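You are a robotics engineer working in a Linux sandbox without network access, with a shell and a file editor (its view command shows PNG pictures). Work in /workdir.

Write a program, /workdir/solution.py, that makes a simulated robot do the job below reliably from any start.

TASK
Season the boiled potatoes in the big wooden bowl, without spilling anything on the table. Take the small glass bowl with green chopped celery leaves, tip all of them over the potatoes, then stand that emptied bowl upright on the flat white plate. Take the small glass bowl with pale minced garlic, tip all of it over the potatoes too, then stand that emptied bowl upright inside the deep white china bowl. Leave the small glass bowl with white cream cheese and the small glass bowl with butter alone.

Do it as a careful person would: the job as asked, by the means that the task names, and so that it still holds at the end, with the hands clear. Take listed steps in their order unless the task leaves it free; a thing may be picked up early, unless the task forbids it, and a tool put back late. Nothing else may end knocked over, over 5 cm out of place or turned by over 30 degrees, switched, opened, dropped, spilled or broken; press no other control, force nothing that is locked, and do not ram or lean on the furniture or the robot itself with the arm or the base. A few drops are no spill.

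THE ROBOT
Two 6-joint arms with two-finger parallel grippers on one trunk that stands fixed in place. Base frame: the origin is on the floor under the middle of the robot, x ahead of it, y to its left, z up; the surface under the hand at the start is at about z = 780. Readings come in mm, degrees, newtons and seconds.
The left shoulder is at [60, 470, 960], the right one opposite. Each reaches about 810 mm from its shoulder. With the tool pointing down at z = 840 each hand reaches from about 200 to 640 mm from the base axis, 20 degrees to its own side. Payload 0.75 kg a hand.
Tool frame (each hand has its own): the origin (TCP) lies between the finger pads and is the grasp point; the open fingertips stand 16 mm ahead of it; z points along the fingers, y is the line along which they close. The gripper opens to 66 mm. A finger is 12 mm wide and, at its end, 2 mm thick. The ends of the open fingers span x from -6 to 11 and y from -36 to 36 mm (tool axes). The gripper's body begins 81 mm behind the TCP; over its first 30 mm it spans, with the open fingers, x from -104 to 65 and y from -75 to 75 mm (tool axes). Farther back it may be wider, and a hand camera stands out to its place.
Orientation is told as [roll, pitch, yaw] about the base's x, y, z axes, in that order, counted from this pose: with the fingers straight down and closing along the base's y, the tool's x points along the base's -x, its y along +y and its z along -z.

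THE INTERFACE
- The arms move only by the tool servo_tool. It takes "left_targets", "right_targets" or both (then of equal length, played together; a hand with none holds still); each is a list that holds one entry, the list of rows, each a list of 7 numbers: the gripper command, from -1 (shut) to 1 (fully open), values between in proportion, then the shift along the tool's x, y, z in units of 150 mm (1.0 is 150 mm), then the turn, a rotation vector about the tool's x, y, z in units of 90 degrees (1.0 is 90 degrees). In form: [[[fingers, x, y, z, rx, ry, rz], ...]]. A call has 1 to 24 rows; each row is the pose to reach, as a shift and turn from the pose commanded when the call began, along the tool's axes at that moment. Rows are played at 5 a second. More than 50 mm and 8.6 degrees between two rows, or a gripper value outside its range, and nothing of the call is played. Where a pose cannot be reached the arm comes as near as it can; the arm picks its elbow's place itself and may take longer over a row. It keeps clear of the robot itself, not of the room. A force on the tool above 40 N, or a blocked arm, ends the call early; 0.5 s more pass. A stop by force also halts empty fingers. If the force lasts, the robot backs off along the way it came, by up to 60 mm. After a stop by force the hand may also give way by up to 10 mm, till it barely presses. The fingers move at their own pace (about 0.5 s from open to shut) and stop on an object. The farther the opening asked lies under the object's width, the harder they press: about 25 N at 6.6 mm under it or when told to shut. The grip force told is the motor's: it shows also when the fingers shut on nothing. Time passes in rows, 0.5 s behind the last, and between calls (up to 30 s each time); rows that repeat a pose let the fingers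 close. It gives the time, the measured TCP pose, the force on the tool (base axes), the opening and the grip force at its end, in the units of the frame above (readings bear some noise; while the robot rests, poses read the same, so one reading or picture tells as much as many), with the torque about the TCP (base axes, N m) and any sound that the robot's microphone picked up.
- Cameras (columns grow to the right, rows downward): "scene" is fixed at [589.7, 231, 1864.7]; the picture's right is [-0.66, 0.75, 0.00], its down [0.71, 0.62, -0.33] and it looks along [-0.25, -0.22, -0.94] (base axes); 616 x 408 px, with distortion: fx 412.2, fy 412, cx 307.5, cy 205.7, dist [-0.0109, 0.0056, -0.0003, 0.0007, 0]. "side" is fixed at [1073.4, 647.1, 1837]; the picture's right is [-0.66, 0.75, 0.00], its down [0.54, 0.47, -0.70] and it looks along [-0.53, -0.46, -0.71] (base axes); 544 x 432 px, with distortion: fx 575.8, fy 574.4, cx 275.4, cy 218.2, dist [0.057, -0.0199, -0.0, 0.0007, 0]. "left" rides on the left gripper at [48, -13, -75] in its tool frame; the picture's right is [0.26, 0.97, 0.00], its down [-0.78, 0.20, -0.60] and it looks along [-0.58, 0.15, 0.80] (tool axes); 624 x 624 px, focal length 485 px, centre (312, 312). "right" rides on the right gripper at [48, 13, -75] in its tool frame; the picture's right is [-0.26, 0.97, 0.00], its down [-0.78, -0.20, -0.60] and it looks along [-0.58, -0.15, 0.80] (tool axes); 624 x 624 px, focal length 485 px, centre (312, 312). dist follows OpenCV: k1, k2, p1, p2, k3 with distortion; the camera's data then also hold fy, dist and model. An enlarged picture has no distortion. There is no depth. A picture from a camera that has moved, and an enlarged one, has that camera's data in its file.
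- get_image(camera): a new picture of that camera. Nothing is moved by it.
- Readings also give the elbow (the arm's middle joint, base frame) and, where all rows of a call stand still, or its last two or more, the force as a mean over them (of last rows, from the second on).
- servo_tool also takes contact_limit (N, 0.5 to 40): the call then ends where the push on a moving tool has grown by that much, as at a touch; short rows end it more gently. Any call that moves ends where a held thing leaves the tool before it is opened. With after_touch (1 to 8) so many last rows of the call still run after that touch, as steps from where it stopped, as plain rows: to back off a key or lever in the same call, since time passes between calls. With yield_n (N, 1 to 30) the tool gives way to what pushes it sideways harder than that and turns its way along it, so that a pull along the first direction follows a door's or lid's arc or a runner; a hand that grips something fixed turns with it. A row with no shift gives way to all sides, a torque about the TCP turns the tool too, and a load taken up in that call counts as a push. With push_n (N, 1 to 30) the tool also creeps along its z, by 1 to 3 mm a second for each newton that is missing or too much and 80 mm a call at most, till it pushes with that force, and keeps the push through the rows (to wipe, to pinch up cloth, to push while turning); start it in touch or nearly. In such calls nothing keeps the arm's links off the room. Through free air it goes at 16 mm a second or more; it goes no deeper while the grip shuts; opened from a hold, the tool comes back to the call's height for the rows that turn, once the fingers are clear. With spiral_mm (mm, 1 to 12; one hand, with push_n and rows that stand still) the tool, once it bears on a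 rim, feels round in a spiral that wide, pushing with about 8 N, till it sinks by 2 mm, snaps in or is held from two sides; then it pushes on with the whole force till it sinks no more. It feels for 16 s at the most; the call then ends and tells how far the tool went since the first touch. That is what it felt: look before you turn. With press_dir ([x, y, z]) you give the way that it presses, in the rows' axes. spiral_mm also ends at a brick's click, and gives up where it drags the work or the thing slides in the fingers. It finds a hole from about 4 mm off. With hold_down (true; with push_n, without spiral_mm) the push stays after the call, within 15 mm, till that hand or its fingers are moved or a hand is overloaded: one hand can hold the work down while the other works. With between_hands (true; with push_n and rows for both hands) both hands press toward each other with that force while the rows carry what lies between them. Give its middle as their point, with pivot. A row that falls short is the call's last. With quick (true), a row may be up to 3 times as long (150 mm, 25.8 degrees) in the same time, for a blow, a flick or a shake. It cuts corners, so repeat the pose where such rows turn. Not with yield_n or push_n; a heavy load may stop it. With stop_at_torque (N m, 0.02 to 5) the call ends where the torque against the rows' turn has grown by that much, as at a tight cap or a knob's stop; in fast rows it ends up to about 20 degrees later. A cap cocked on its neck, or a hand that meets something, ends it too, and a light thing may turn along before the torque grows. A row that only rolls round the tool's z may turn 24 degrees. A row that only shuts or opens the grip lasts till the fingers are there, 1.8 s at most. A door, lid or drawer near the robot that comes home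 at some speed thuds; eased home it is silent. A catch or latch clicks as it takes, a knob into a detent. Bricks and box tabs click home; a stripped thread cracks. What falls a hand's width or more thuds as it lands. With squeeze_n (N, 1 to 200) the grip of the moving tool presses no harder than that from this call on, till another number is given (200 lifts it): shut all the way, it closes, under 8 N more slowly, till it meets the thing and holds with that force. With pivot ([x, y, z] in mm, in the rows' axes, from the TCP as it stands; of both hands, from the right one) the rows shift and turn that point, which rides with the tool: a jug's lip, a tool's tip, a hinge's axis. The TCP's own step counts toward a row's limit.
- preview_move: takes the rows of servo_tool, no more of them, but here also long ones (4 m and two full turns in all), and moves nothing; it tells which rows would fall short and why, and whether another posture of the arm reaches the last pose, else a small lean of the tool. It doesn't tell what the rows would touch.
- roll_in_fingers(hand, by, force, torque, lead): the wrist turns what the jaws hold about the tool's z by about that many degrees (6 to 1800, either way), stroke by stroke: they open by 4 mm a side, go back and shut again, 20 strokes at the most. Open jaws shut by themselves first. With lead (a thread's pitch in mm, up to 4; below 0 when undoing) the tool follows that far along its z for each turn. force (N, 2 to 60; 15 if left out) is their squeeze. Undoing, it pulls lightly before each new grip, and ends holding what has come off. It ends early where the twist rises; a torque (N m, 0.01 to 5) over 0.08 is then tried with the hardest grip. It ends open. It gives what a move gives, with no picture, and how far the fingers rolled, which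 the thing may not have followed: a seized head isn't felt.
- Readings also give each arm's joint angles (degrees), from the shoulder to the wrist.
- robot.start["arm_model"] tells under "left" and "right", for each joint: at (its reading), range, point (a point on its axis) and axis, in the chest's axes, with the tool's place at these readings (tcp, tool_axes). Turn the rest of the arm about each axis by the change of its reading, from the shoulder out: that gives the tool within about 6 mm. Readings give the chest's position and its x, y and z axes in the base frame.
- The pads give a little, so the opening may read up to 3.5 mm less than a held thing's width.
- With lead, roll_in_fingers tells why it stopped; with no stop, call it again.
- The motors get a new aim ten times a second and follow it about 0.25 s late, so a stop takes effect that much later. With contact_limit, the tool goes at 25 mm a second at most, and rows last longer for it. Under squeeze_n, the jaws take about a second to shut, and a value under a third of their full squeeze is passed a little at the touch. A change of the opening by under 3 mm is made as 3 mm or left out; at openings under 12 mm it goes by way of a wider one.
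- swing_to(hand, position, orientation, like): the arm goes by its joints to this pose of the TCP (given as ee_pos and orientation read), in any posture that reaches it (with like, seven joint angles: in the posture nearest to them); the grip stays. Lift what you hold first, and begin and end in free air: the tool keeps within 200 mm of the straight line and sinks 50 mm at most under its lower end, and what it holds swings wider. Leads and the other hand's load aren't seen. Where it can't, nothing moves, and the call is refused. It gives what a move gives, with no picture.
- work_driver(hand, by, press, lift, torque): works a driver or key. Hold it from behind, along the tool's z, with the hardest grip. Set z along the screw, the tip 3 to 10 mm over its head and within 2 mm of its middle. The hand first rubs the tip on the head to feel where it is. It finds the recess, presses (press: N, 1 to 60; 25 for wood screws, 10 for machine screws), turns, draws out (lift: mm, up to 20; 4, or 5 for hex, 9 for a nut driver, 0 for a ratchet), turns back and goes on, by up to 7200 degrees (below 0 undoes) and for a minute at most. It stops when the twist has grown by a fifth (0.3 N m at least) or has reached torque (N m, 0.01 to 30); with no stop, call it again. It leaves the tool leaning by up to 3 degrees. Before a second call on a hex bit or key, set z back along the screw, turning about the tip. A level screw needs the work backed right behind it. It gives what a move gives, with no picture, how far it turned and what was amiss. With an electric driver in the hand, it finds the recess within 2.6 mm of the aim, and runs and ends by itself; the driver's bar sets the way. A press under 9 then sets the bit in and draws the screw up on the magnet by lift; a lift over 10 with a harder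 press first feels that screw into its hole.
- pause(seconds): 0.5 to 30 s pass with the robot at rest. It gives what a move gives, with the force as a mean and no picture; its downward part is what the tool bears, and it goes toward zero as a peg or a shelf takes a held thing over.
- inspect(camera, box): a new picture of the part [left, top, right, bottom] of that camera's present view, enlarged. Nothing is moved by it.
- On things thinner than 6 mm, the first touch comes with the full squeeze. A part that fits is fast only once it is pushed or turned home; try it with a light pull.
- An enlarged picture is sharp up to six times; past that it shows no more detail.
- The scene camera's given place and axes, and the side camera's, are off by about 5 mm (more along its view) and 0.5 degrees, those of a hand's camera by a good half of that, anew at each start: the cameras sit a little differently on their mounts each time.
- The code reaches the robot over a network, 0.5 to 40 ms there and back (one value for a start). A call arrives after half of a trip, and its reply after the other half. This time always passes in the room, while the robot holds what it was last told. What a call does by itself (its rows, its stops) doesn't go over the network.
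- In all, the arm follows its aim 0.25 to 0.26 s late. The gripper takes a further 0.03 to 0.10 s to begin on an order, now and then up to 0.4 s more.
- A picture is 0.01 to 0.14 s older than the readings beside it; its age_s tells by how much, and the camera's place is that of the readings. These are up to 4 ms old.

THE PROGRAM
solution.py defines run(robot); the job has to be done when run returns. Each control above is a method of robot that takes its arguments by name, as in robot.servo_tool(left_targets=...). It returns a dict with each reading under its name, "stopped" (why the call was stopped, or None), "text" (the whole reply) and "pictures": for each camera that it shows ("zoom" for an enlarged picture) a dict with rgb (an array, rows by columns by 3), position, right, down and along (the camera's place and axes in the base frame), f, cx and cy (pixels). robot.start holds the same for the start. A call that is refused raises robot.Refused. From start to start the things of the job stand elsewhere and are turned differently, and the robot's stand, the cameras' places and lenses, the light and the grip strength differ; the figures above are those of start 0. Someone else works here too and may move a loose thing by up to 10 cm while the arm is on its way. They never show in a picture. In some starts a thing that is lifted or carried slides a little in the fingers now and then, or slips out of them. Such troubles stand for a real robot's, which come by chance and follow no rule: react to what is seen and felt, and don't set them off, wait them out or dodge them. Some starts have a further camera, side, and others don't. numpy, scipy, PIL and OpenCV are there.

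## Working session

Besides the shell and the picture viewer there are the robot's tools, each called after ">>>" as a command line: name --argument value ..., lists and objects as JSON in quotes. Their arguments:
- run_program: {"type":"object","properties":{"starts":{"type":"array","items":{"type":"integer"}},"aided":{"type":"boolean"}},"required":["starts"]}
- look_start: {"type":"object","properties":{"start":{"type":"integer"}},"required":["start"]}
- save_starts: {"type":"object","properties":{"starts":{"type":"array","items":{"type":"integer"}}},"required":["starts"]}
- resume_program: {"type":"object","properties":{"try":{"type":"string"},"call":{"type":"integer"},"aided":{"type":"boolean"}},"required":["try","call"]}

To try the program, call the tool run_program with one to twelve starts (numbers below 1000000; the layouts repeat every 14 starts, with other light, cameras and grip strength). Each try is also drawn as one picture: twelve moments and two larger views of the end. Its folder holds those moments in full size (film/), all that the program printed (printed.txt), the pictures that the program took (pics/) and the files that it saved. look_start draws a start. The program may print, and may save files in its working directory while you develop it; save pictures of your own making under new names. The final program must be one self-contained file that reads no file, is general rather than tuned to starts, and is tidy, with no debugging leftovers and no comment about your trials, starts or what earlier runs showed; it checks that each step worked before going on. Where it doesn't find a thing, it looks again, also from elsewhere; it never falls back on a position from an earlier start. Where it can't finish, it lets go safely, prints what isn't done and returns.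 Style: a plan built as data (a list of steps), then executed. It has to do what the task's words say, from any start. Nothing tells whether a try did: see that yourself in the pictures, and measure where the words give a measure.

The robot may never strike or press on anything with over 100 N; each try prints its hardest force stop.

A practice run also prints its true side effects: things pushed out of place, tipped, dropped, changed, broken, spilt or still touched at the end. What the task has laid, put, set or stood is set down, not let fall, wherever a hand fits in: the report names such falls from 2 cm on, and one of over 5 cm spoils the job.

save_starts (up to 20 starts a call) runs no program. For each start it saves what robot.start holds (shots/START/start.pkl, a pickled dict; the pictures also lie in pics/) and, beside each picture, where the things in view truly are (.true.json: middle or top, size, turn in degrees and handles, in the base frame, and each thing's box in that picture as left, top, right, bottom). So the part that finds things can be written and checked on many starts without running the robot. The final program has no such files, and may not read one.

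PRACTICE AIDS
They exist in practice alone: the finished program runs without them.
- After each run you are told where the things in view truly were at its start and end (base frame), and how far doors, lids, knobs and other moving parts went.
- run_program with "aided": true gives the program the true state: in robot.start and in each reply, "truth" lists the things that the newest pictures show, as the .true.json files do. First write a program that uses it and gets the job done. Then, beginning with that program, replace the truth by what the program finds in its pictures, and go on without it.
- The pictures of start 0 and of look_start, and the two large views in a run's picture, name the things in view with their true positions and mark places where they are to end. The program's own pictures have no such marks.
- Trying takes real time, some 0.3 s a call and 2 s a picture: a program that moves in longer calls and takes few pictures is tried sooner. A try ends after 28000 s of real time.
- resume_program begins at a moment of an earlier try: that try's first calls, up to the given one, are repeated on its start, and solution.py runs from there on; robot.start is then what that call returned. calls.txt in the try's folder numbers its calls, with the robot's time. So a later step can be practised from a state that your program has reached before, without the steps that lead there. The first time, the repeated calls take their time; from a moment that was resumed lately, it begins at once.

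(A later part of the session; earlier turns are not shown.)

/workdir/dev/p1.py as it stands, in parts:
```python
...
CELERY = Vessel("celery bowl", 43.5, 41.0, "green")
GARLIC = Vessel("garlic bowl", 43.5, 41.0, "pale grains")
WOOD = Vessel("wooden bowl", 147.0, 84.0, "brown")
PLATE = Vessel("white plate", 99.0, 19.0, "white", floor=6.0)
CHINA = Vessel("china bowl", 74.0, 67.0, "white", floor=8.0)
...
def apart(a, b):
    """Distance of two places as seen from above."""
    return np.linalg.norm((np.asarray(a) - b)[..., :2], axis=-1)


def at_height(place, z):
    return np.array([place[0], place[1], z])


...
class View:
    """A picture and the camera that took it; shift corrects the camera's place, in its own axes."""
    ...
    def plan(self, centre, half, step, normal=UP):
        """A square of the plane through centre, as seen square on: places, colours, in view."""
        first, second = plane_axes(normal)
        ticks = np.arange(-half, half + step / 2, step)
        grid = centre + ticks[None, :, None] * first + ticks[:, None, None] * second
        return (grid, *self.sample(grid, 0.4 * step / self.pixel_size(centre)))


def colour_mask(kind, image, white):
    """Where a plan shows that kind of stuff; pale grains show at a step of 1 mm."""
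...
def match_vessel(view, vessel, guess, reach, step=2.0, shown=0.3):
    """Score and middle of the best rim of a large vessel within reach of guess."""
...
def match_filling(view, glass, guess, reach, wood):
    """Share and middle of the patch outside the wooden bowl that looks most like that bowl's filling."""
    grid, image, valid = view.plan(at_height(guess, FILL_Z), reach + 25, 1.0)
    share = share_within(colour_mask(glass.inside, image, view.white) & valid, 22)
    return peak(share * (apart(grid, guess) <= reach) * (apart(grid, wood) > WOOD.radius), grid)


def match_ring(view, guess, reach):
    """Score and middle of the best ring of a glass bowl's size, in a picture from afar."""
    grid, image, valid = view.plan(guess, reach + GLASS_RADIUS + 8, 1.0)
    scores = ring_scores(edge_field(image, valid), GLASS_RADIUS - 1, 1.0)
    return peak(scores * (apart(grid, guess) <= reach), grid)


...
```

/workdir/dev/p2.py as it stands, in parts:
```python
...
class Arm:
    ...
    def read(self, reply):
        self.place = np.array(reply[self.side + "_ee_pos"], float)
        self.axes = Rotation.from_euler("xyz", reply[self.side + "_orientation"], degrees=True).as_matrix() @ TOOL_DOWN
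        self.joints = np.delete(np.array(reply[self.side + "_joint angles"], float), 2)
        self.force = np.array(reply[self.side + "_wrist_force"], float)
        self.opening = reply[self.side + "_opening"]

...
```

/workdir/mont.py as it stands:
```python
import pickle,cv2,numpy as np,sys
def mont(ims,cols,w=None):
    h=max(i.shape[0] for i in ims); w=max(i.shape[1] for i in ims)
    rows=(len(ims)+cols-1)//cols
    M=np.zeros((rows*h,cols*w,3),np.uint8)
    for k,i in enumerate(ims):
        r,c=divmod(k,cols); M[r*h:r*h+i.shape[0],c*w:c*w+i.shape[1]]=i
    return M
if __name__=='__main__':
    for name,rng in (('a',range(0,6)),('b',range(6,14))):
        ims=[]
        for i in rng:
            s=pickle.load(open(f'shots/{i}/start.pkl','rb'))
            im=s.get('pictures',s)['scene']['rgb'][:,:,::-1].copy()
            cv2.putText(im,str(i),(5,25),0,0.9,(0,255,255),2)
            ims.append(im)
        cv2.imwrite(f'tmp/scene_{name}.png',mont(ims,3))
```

View /workdir/start0/pics/000_scene.png

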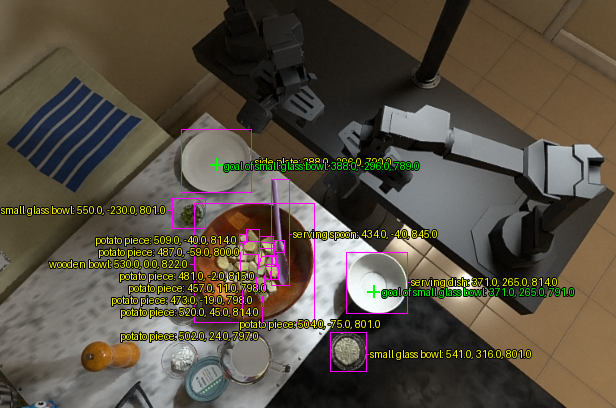

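View /workdir/start0/pics/000_side.png

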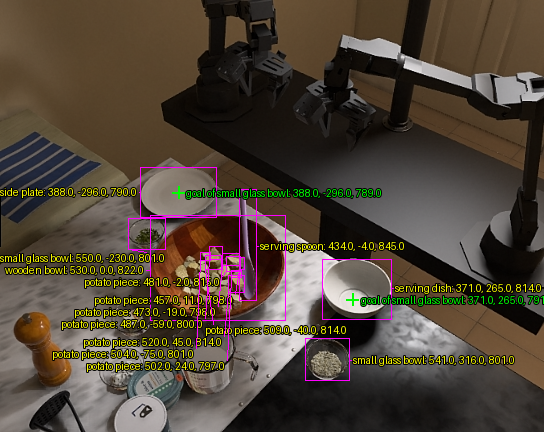

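```bash
cd /workdir; cat dev/collect.py; ls runs; ls runs/004_start1; ls runs/003_start0; python3 - <<'E'
import pickle
d=pickle.load(open('runs/004_start1/data.pkl','rb'))
print(d.keys()); print([ (t, p['rgb'].shape, round(p['f'])) for t,p,r in d['pics']])
print(d['start'].keys())
print(d['pics'][0][2]['truth'])
print(d['start']['arm_model']['right'])
E
```

```text
def run(robot):
    np.set_printoptions(suppress=True,linewidth=200)
    D={'start':{k:v for k,v in robot.start.items() if k!='pictures'},'pics':[]}
    def keep(tag,rep,cam):
        p=dict(rep['pictures'][cam]); D['pics'].append((tag,p,{k:v for k,v in rep.items() if k not in('pictures','text')})); return rep
    hs={s:H(robot,s) for s in('right','left')}
    for s,h in hs.items():
        h.take(hs['right'].rep)
        h.joints(np.array([-30,5,75,0,100,60.]))
    rep=keep('scene',robot.get_image(camera='scene'),'scene'); pic=rep['pictures']['scene']
    T=rep['truth']
    for x in (360,640):
        for y in (-300,30,360):
            P=np.array([[x+a*215,y+b*215,810] for a,b in((1,0),(-1,0),(0,1),(0,-1),(.8,.8),(.8,-.8),(-.8,.8),(-.8,-.8))]); uv=proj(pic,P)
            lo=np.clip(uv.min(0),0,[606,398]); hi=np.clip(uv.max(0),10,[616,408])
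            keep('tile',robot.inspect(camera='scene',box=[int(v) for v in(*lo,*hi)]),'zoom')
    G=sorted([np.array(t['centre']) for t in T if t['name']=='small glass bowl'],key=lambda c:c[1])
    for side,c,psi in (('right',G[0],50),('left',G[-1],-55)):
        h=hs[side]; c=c+[0,0,21]
        o,Rg=grasp_frame(side,psi)
        q=h.kin.ik(c+o+[0,0,110],Rg,np.array([0,0,0,30,50,100.]))
        if q is None: continue
        h.joints(q); rep=keep('hover',robot.get_image(camera=side),side)
        G2=[np.array(t['centre']) for t in rep['truth'] if t['name']=='small glass bowl']
        c=min(G2,key=lambda g:np.linalg.norm(g-c))+[0,0,21]
        h.grip=0.1
        h.go(c+o+[0,0,45],Rg); keep('near',robot.get_image(camera=side),side)
        h.go(c+o+[0,0,150],Rg); h.joints(np.array([-30,5,75,0,100,60.]))
    keep('scene',robot.get_image(camera='scene'),'scene')
    pickle.dump(D,open('data.pkl','wb'))
002_start0
003_start0
004_start1
004_start10
004_start11
004_start13
004_start2
004_start3
004_start4
004_start5
004_start6
004_start7
004_start8
004_start9
calls.txt
data.pkl
film
film.png
pics
printed.txt
solution.py
calls.txt
film
film.png
pics
printed.txt
solution.py
dict_keys(['start', 'pics'])
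[('scene', (408, 616, 3), 525), ('tile', (411, 616, 3), 909), ('tile', (411, 616, 3), 961), ('tile', (411, 616, 3), 1009), ('tile', (411, 616, 3), 1343), ('tile', (411, 616, 3), 1028), ('tile', (411, 616, 3), 942), ('hover', (624, 624, 3), 485), ('near', (624, 624, 3), 485), ('hover', (624, 624, 3), 485), ('near', (624, 624, 3), 485), ('scene', (408, 616, 3), 525)]
dict_keys(['stopped', 'text', 'clock', 'left_ee_pos', 'left_orientation', 'left_wrist_force', 'left_wrist_torque', 'left_opening', 'left_grasp_force', 'left_joint angles', 'left_elbow', 'right_ee_pos', 'right_orientation', 'right_wrist_force', 'right_wrist_torque', 'right_opening', 'right_grasp_force', 'right_joint angles', 'right_elbow', 'chest position', 'chest axes', 'truth', 'arm_model'])
[{'name': 'small glass bowl', 'centre': [500.0, -230.0, 801.0], 'size': [87.0, 87.0, 42.0], 'yaw': -90.0, 'tilt': 0, 'foot_top_z': [780.0, 822.0]}, {'name': 'wooden bowl', 'centre': [480.0, 0.0, 822.0], 'size': [296.0, 296.0, 85.0], 'yaw': -90.0, 'tilt': 0, 'foot_top_z': [780.0, 865.0]}, {'name': 'side plate', 'centre': [345.0, -240.0, 790.0], 'size': [200.0, 197.0, 20.0], 'yaw': -90.0, 'tilt': 0, 'foot_top_z': [780.0, 800.0]}, {'name': 'small glass bowl', 'centre': [490.0, 230.0, 801.0], 'size': [87.0, 87.0, 42.0], 'yaw': -90.0, 'tilt': 0, 'foot_top_z': [780.0, 822.0]}, {'name': 'serving dish', 'centre': [330.0, 312.0, 814.0], 'size': [150.0, 148.0, 68.0], 'yaw': -25.0, 'tilt': 0, 'foot_top_z': [780.0, 848.0]}, {'name': 'teaspoon', 'centre': [570.0, 700.0, 787.0], 'size': [140.0, 29.0, 14.0], 'yaw': -78.0, 'tilt': 0, 'foot_top_z': [780.0, 794.0], 'handles': [[566.0, 719.0, 787.0]]}, {'name': 'dish cloth', 'centre': [551.0, -701.0, 769.0], 'corners': [[709.0, -825.0, 769.0], [671.0, -540.0, 770.0], [384.0, -573.0, 769.0],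 [421.0, -857.0, 769.0]], 'top_z': 771.0, 'own_corners': [[384.0, -573.0, 769.0], [421.0, -857.0, 769.0], [709.0, -825.0, 769.0], [671.0, -540.0, 770.0]], 'lies_open': 1.0}]
{'at': [59.79, 10.33, 0.0, 67.3, -0.01, 103.01, 59.69], 'range': [[-175.0, 175.0], [-104.0, 70.0], [0.0, 0.0], [2.0, 178.0], [-175.0, 175.0], [-105.0, 126.0], [-175.0, 175.0]], 'point': [[60.0, -470.0, -48.0], [60.0, -470.0, 0.0], [60.0, -470.0, 0.0], [116.6, -372.9, 284.5], [214.8, -204.0, 327.3], [264.0, -119.6, 348.7], [263.4, -120.6, 244.0]], 'axis': [[0.0, 0.0, 1.0], [-0.8642, 0.5031, 0.0], [0.0, 0.0, 0.0], [-0.8642, 0.5031, 0.0], [0.4914, 0.8442, 0.2142], [-0.8642, 0.5032, -0.0002], [-0.0054, -0.0097, -0.9999]], 'slides': [False, False, False, False, False, False, False], 'tcp': [263.0, -121.6, 149.0], 'tool_axes': [[-1.0, -0.0009, 0.0047], [-0.0009, 1.0, -0.0097], [-0.0047, -0.0097, -0.9999]]}
```

```bash
cd /workdir; cat > dev/t2.py <<'E'
import pickle,time,glob,sys
exec(open('dev/p1.py').read()+open('dev/p2.py').read())
from mont import mont
np.set_printoptions(suppress=True,linewidth=200,precision=1)
ims=[]
for i in [1,2,3,4,5,6,7,8,9,10,11,13]:
    d=pickle.load(open(f'runs/004_start{i}/data.pkl','rb'))
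    T=d['pics'][0][2]['truth']; get=lambda n:sorted([np.array(t['centre']) for t in T if t['name']==n],key=lambda c:c[1])
    v=View(d['pics'][0][1]); o=[]
    t0=time.time()
    for ves,n in((WOOD,'wooden bowl'),(PLATE,'side plate'),(CHINA,'serving dish')):
        s,c=match_vessel(v,ves,np.array([480,20,ves.rim_z]),520)
        o.append('%s %.2f %s'%(n[:5],s,(c-get(n)[0])[:2]))
        if ves is WOOD: w=c
    t1=time.time()
    tiles=[(View(p,white=v.white),np.array([x,y,0.])) for (t,p,r),(x,y) in zip(d['pics'][1:7],[(x,y) for x in(360,640) for y in(-300,30,360)])]
    G=get('small glass bowl')
    for g,tr in((CELERY,G[0]),(GARLIC,G[-1])):
        R=[]
        for tv,c0 in tiles:
            s,c=match_filling(tv,g,c0,220,w)
            rs,rc=match_ring(tv,at_height(c,g.rim_z),20)
            R.append((s,rs,rc))
        good=[r for r in R if apart(r[2],tr)<40]; bad=[r for r in R if apart(r[2],tr)>=40]
        b=max(good,key=lambda r:r[0]) if good else None; f=max(bad,key=lambda r:r[0]*r[1])
        o.append('%s %s false %.2f %.2f %s'%(g.name[:3],'%.2f %.2f %s'%(b[0],b[1],(b[2]-tr)[:2]) if b else None,f[0],f[1],(f[2]-w)[:2].round()))
    print(i,' | '.join(o),'%.1f %.1f'%(t1-t0,time.time()-t1))
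    grid,im,val=v.plan(at_height(w,860),330,1.5)
    im2=im.copy()
    im2[colour_mask('purple',im,v.white)]=(255,0,255); im2[colour_mask('milk',im,v.white)]=(0,255,255)
    ims.append(im2[:,:,::-1].astype(np.uint8))
cv2.imwrite('tmp/a.png',mont(ims,4))
E
PYTHONPATH=. python3 dev/t2.py
```

```text
Traceback (most recent call last):
  File "/workdir/dev/t2.py", line 2, in <module>
    exec(open('dev/p1.py').read()+open('dev/p2.py').read())
    ~~~~^^^^^^^^^^^^^^^^^^^^^^^^^^^^^^^^^^^^^^^^^^^^^^^^^^^
  File "<string>", line 9, in <module>
ModuleNotFoundError: No module named 'cv2'
```

```bash
cd /workdir; echo $PYTHONPATH; sed -i 's/^from mont import mont/sys.path.insert(0,".")\nfrom mont import mont/' dev/t2.py; python3 dev/t2.py
```

```text
1 woode 0.93 [-1. -1.] | side  0.76 [ 0. -1.] | servi 0.95 [-4. -2.] | cel 1.00 0.78 [ 0.5 -0.5] false 0.00 0.23 [ 130. -104.] | gar 1.00 0.81 [-2.5 -3.5] false 0.42 0.39 [  16. -214.] 0.7 1.1
2 woode 0.92 [ 9. -5.] | side  0.82 [ 9. -2.] | servi 0.91 [10. -5.] | cel 1.00 0.77 [ 7.5 -2.5] false 0.00 0.21 [-76. 104.] | gar 1.00 0.74 [10.5 -5.5] false 0.17 0.16 [176. -78.] 0.8 1.2
3 woode 0.91 [3. 3.] | side  0.83 [4. 1.] | servi 0.90 [4. 6.] | cel 1.00 0.76 [4.5 3.5] false 0.00 0.20 [-134.  132.] | gar 1.00 0.80 [2.5 2.5] false 0.25 0.13 [  12. -278.] 0.7 1.2
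4 woode 0.92 [ -1. -13.] | side  0.74 [  0. -11.] | servi 0.97 [  1. -16.] | cel 1.00 0.65 [ -1.5 -12.5] false 0.00 0.06 [-122.  338.] | gar 1.00 0.77 [  1.5 -20.5] false 0.33 0.42 [  10. -216.] 0.7 1.2
5 woode 0.92 [21. -9.] | side  0.77 [ 24. -11.] | servi 0.96 [ 23. -13.] | cel 1.00 0.65 [22.5 -9.5] false 0.00 0.08 [-118. -236.] | gar 1.00 0.83 [ 25.5 -11.5] false 0.27 0.60 [202. -62.] 0.7 1.2
6 woode 0.93 [-3.  3.] | side  0.78 [0. 3.] | servi 0.90 [-1.  1.] | cel 1.00 0.81 [0.5 4.5] false 0.00 0.11 [-396. -258.] | gar 1.00 0.70 [-4.5  3.5] false 0.23 0.23 [  30. -264.] 0.7 1.2
7 woode 0.93 [3. 5.] | side  0.73 [2. 7.] | servi 0.88 [9. 9.] | cel 1.00 0.74 [2.5 6.5] false 0.04 0.16 [  38. -200.] | gar 0.98 0.78 [3.5 3.5] false 0.21 0.38 [   6. -234.] 0.7 1.2
8 woode 0.93 [-7. -9.] | side  0.75 [ -6. -11.] | servi 0.91 [-10. -10.] | cel 1.00 0.85 [-3.5 -9.5] false 0.00 0.11 [-450. -240.] | gar 1.00 0.70 [-7.5 -7.5] false 0.27 0.28 [  34. -236.] 0.8 1.3
9 woode 0.93 [-7.  3.] | side  0.79 [-4.  3.] | servi 0.91 [-2.  4.] | cel 1.00 0.74 [-3.5  3.5] false 0.00 0.24 [ 102. -198.] | gar 1.00 0.75 [-4.5  5.5] false 0.38 0.21 [180. 122.] 0.7 1.2
10 woode 0.89 [  5. -11.] | side  0.82 [ 7. -8.] | servi 0.95 [  5. -17.] | cel 1.00 0.74 [ 5.5 -8.5] false 0.00 0.11 [-418. -218.] | gar 0.97 0.81 [  2.5 -17.5] false 0.23 0.51 [198. -56.] 0.7 1.1
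11 woode 0.93 [7. 5.] | side  0.79 [8. 5.] | servi 0.90 [14.  5.] | cel 1.00 0.82 [8.5 5.5] false 0.00 0.10 [-312. -222.] | gar 1.00 0.69 [11.5  5.5] false 0.22 0.60 [202. -60.] 0.7 1.1
13 woode 0.93 [  3. -13.] | side  0.85 [  2. -13.] | servi 0.93 [ 10. -16.] | cel 1.00 0.76 [  3.5 -11.5] false 0.00 0.07 [-464. -562.] | gar 0.97 0.77 [  5.5 -13.5] false 0.30 0.33 [-262.  110.] 0.7 1.1
```

View /workdir/tmp/a.png

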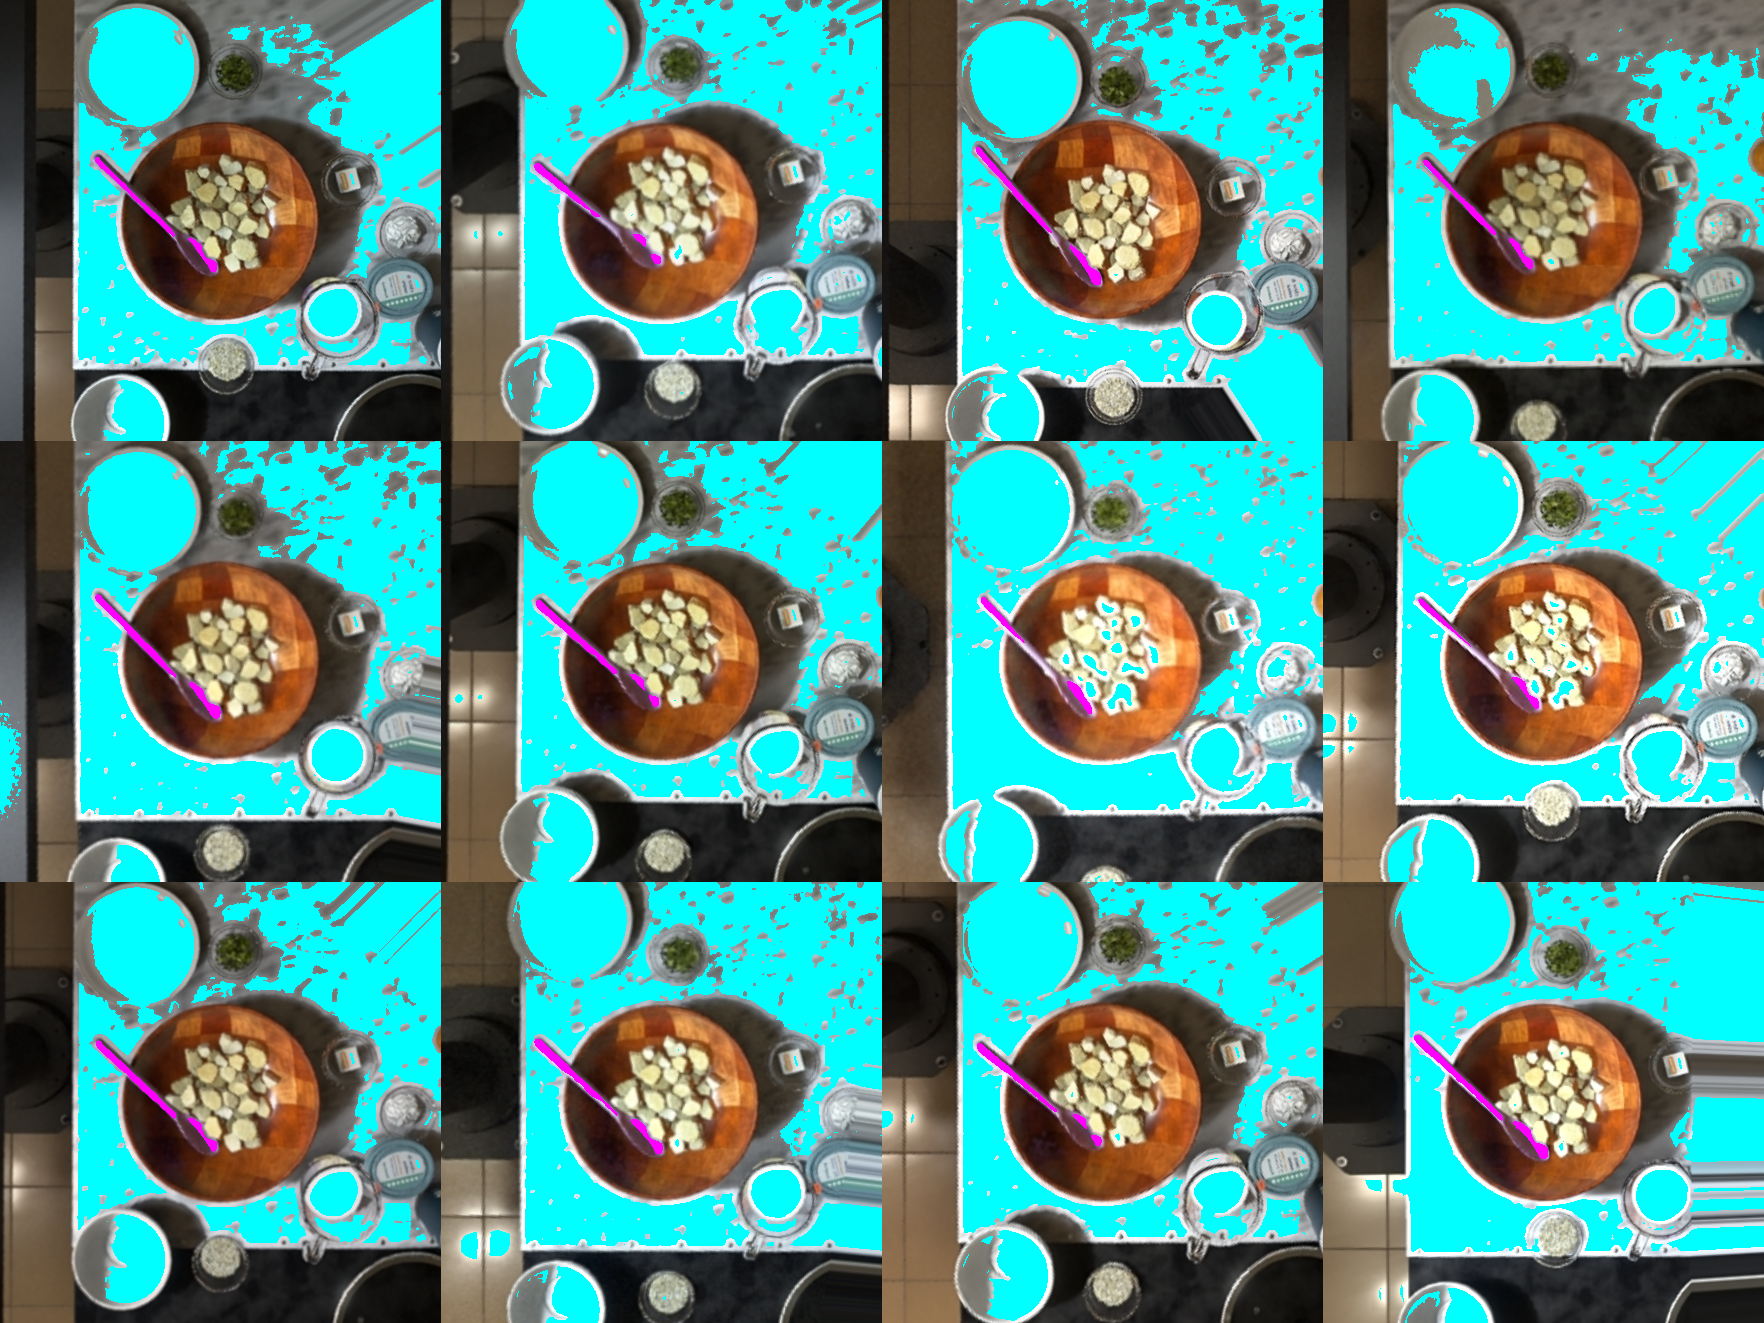

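```bash
cd /workdir; grep -A3 -E "^(over|down|open|up)" runs/003_start0/printed.txt | cut -c1-190 | grep -v "^--" | grep -vE "^ +\[" | head -60; ls runs/003_start0/pics | grep png | tr '\n' ' '
```

```text
over r t=35.9 [ 425.8 -306.9  946.2] lag [ 0.8  2.6 -8.8] [ 0.6  1.3 -0.1] q [  6.   9. 109.  43.  65. 101.] F [15.1  2.  -5. ] open 6.1 25.1 
    glass [392.0, -295.0, 869.0] 3 [845.0, 894.0]
    glass [541.0, 316.0, 801.0] 0 [780.0, 822.0]
    glass [392.0, -294.0, 833.0] 3 [808.0, 857.0]
down r t=39.9 [ 424.4 -309.1  833.8] lag [1.1 2.1 4.3] [ 0.6 -0.4 -0. ] q [  6.  22. 116.  52.  50.  84.] F [ 0.2 -1.8  5.4] open 5.9 25.6 
down r t=41.0 [ 424.3 -309.2  830.2] lag [1.  2.  4.7] [ 0.6 -0.5  0.1] q [  6.  22. 117.  52.  50.  83.] F [ 1.8 -0.2  5.2] open 5.9 25.4 
down r t=42.1 [ 423.8 -308.6  824.2] lag [0.5 2.6 2.7] [ 0.6 -0.2  0.1] q [  6.  23. 117.  53.  50.  82.] F [-6.1  0.   4.5] open 5.9 24.8 
down r t=43.3 [ 423.8 -308.2  821.3] lag [0.5 3.  3.8] [ 0.8 -0.3  0.3] q [  6.  24. 117.  53.  50.  82.] F [-0.9  0.   5. ] open 5.9 24.9 
down r t=44.4 [ 423.9 -308.3  817.2] lag [0.6 2.9 3.7] [ 0.8 -0.4  0.4] q [  6.  24. 117.  53.  49.  81.] F [-0.2 -1.9  5.7] open 5.9 25.5 
down r t=45.5 [ 424.  -308.1  814.3] lag [0.7 3.1 4.8] [ 0.8 -0.3  0.2] q [  6.  25. 117.  54.  49.  80.] F [-1.9 -0.6  7.1] open 5.9 24.7 
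down r t=46.6 [ 425.4 -308.4  813.5] lag [2.1 2.8 8. ] [ 1.1 -0.5 -0.2] q [  6.  25. 117.  54.  49.  80.] F [-0.7 -2.5 12.8] open 5.9 24.9 
    glass [393.0, -292.0, 808.0] 4 [784.0, 833.0]
    glass [541.0, 316.0, 801.0] 0 [780.0, 822.0]
open r t=48.2 [ 424.3 -308.9  810.4] lag [1.  2.3 4.9] [ 1.  -0.2 -0.1] q [  6.  26. 117.  54.  48.  80.] F [0.2 0.1 6.6] open 23.0 0.0 
    glass [393.0, -290.0, 807.0] 0 [786.0, 828.0]
    glass [541.0, 316.0, 801.0] 0 [780.0, 822.0]
up r t=49.7 [ 419.2 -309.4  923.6] lag [ -4.1   1.8 -11.9] [ 0.7  1.9 -0.2] q [  6.  11. 112.  43.  63. 100.] F [  0.7   0.4 -10.4] open 23.0 0.0 
    glass [393.0, -290.0, 807.0] 0 [786.0, 828.0]
    glass [541.0, 316.0, 801.0] 0 [780.0, 822.0]
[  1.59036159  29.32253923  79.81547643  40.33421378  65.06495568 115.63241968]
over l t=85.8 [409.7 275.1 949.1] lag [ 1.7 -3.4 -7.9] [-0.4  1.2  0. ] q [ 12.   7. 111.  44.  62. 105.] F [15.1 -2.9 -4.1] open 4.0 25.0 
    glass [393.0, -290.0, 807.0] 0 [786.0, 828.0]
    glass [375.0, 265.0, 857.0] 5 [832.0, 883.0]
  settle l t=89.6 [407.1 277.7 841.4] lag [ 0.2 -4.2  5.2] [-0.9 -0.4 -0.2] q [ 11.  19. 119.  54.  48.  86.] F [-0.2 -1.3  4.5] open 4.0 25.0 
down l t=90.7 [408.  277.5 839.1] lag [ 1.1 -4.4  6.9] [-1.1 -0.4 -0.1] q [ 11.  20. 119.  55.  48.  86.] F [-2.8  0.5  8.3] open 4.0 25.1 
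down l t=91.9 [408.2 277.5 834.3] lag [ 1.3 -4.4  6.1] [-1.  -0.5 -0.2] q [ 11.  20. 119.  55.  47.  85.] F [-0.3  0.8  6.1] open 4.0 25.4 
down l t=93.0 [409.7 276.6 833.7] lag [ 2.8 -5.3  9.5] [-1.4 -0.8  0.1] q [ 11.  21. 119.  56.  47.  84.] F [-0.1  0.6 11.3] open 4.0 25.1 
down l t=94.1 [411.4 277.3 832.9] lag [ 4.5 -4.6 12.7] [-1.6 -0.8  0.5] q [ 11.  21. 119.  57.  47.  84.] F [-5.5  2.5 15.1] open 4.0 25.0 
down l t=95.2 [412.6 277.8 831.7] lag [ 5.7 -4.1 15.5] [-1.8 -1.2  0.6] q [ 11.  21. 119.  57.  46.  83.] F [-3.5  4.4 19.6] open 4.1 25.1 
down l t=96.3 [415.  278.1 830.1] lag [ 8.1 -3.8 17.9] [-1.9 -1.5  1. ] q [ 11.  21. 119.  58.  46.  82.] F [-5.7  5.1 21.9] open 4.9 24.9 
down l t=97.5 [416.2 278.2 828.8] lag [ 9.3 -3.7 20.6] [-2.1 -1.8  1.1] q [ 11.  22. 119.  59.  46.  82.] F [-8.5  5.2 25.4] open 5.2 25.4 
    glass [393.0, -290.0, 807.0] 0 [786.0, 828.0]
    glass [381.0, 262.0, 818.0] 6 [791.0, 845.0]
open l t=99.0 [412.1 278.1 814.8] lag [ 5.2 -3.8  6.6] [-1.  -0.9  0.3] q [ 11.  24. 119.  58.  45.  81.] F [3.1 0.7 5.6] open 23.2 0.1 
    glass [393.0, -290.0, 807.0] 0 [786.0, 828.0]
    glass [383.0, 269.0, 822.0] 24 [778.0, 865.0]
up l t=100.6 [407.2 281.1 928.6] lag [ 0.3 -0.8 -9.6] [-0.4  1.6  0. ] q [ 11.   9. 113.  44.  60. 103.] F [-1.   0.2 -8.5] open 23.2 0.1 
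    glass [393.0, -290.0, 807.0] 0 [786.0, 828.0]
    glass [381.0, 270.0, 809.0] 0 [788.0, 830.0]
000_left.png 000_right.png 000_scene.png 000_side.png 003_right.png 006_right.png 013_right.png 014_zoom.png 016_right.png 017_zoom.png 019_right.png 020_zoom.png 025_right.png 027_right.png 030_right.png 031_zoom.png 033_right.png 035_right.png 036_zoom.png 038_right.png 041_right.png 042_zoom.png 047_right.png 051_right.png 053_right.png 062_right.png 063_zoom.png 065_right.png 068_right.png 070_left.png 078_left.png 082_left.png 083_zoom.png 085_left.png 086_zoom.png 088_left.png 089_zoom.png 094_left.png 096_left.png 099_left.png 100_zoom.png 102_left.png 104_left.png 105_zoom.png 107_left.png 110_left.png 111_zoom.png 116_left.png 120_left.png 123_left.png 132_left.png 133_zoom.png 136_left.png 138_left.png 139_zoom.png 
```

```bash
cd /workdir; python3 - <<'E'
import cv2
from mont import mont
N=['116_left','120_left','123_left','132_left','133_zoom','136_left','047_right','051_right','063_zoom']
ims=[cv2.imread(f'runs/003_start0/pics/{n}.png') for n in N]
ims=[cv2.resize(i,None,fx=624/max(i.shape[:2]),fy=624/max(i.shape[:2])) for i in ims]
for i,n in zip(ims,N): cv2.putText(i,n,(5,25),0,0.8,(0,255,255),2)
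cv2.imwrite('tmp/a.png',mont(ims,3))
E
```

```text
(no output)
```

View /workdir/tmp/a.png

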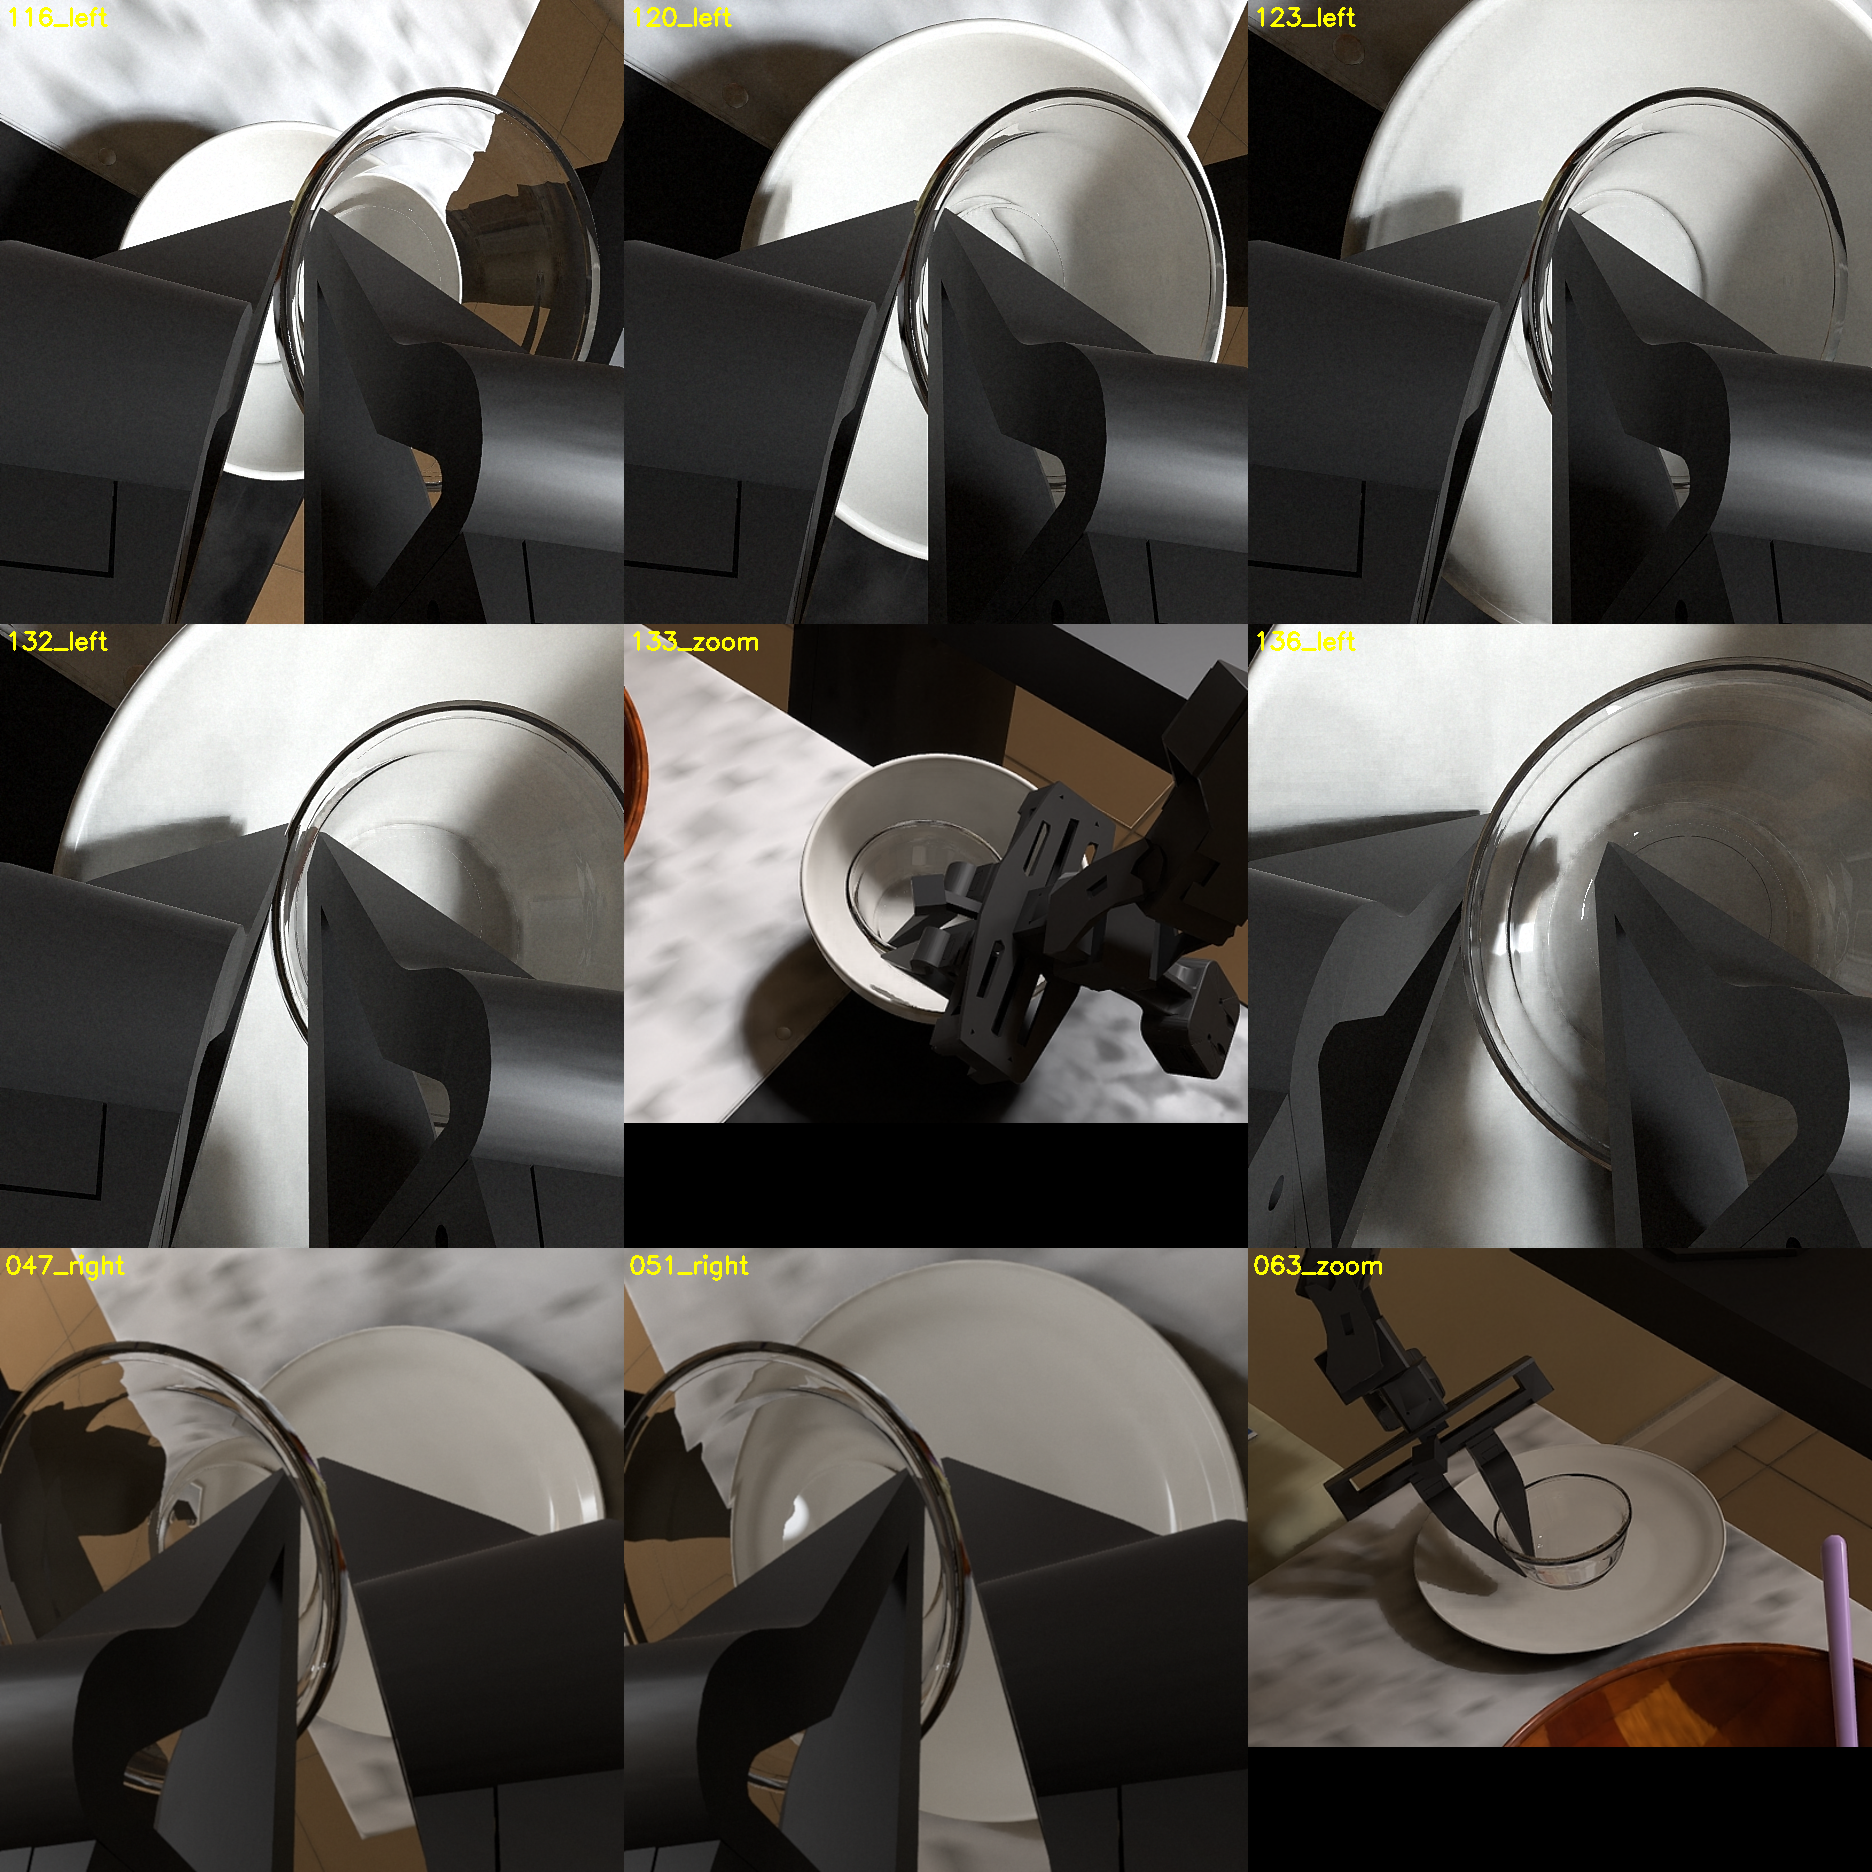

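```bash
cd /workdir; cat runs/003_start0/calls.txt | sed -n '60,66p;130,136p' | cut -c1-220; cat runs/003_start0/pics/063_zoom.json | head -c 700; python3 - <<'E'
import cv2
from mont import mont
N=['014_zoom','020_zoom','063_zoom','083_zoom','089_zoom','133_zoom']
ims=[cv2.imread(f'runs/003_start0/pics/{n}.png') for n in N]
import numpy as np
ims=[(255*(i/255.)**0.55).astype(np.uint8) for i in ims]
for i,n in zip(ims,N): cv2.putText(i,n,(5,25),0,0.8,(0,255,255),2)
cv2.imwrite('tmp/a.png',mont(ims,3))
E
```

```text
60 54.3 s servo_tool
61 54.3 s get_image
62 55.4 s servo_tool
63 56.1 s servo_tool
64 56.9 s servo_tool
65 57.6 s servo_tool
66 58.3 s servo_tool
{"position": [1073.4, 647.1, 1837.0], "right": [-0.6567, 0.7541, 0.0], "down": [0.5354, 0.4663, -0.7042], "along": [-0.531, -0.4625, -0.71], "f": 2086.2, "cx": 630.9, "cy": 355.8, "age_s": 0.035}
```

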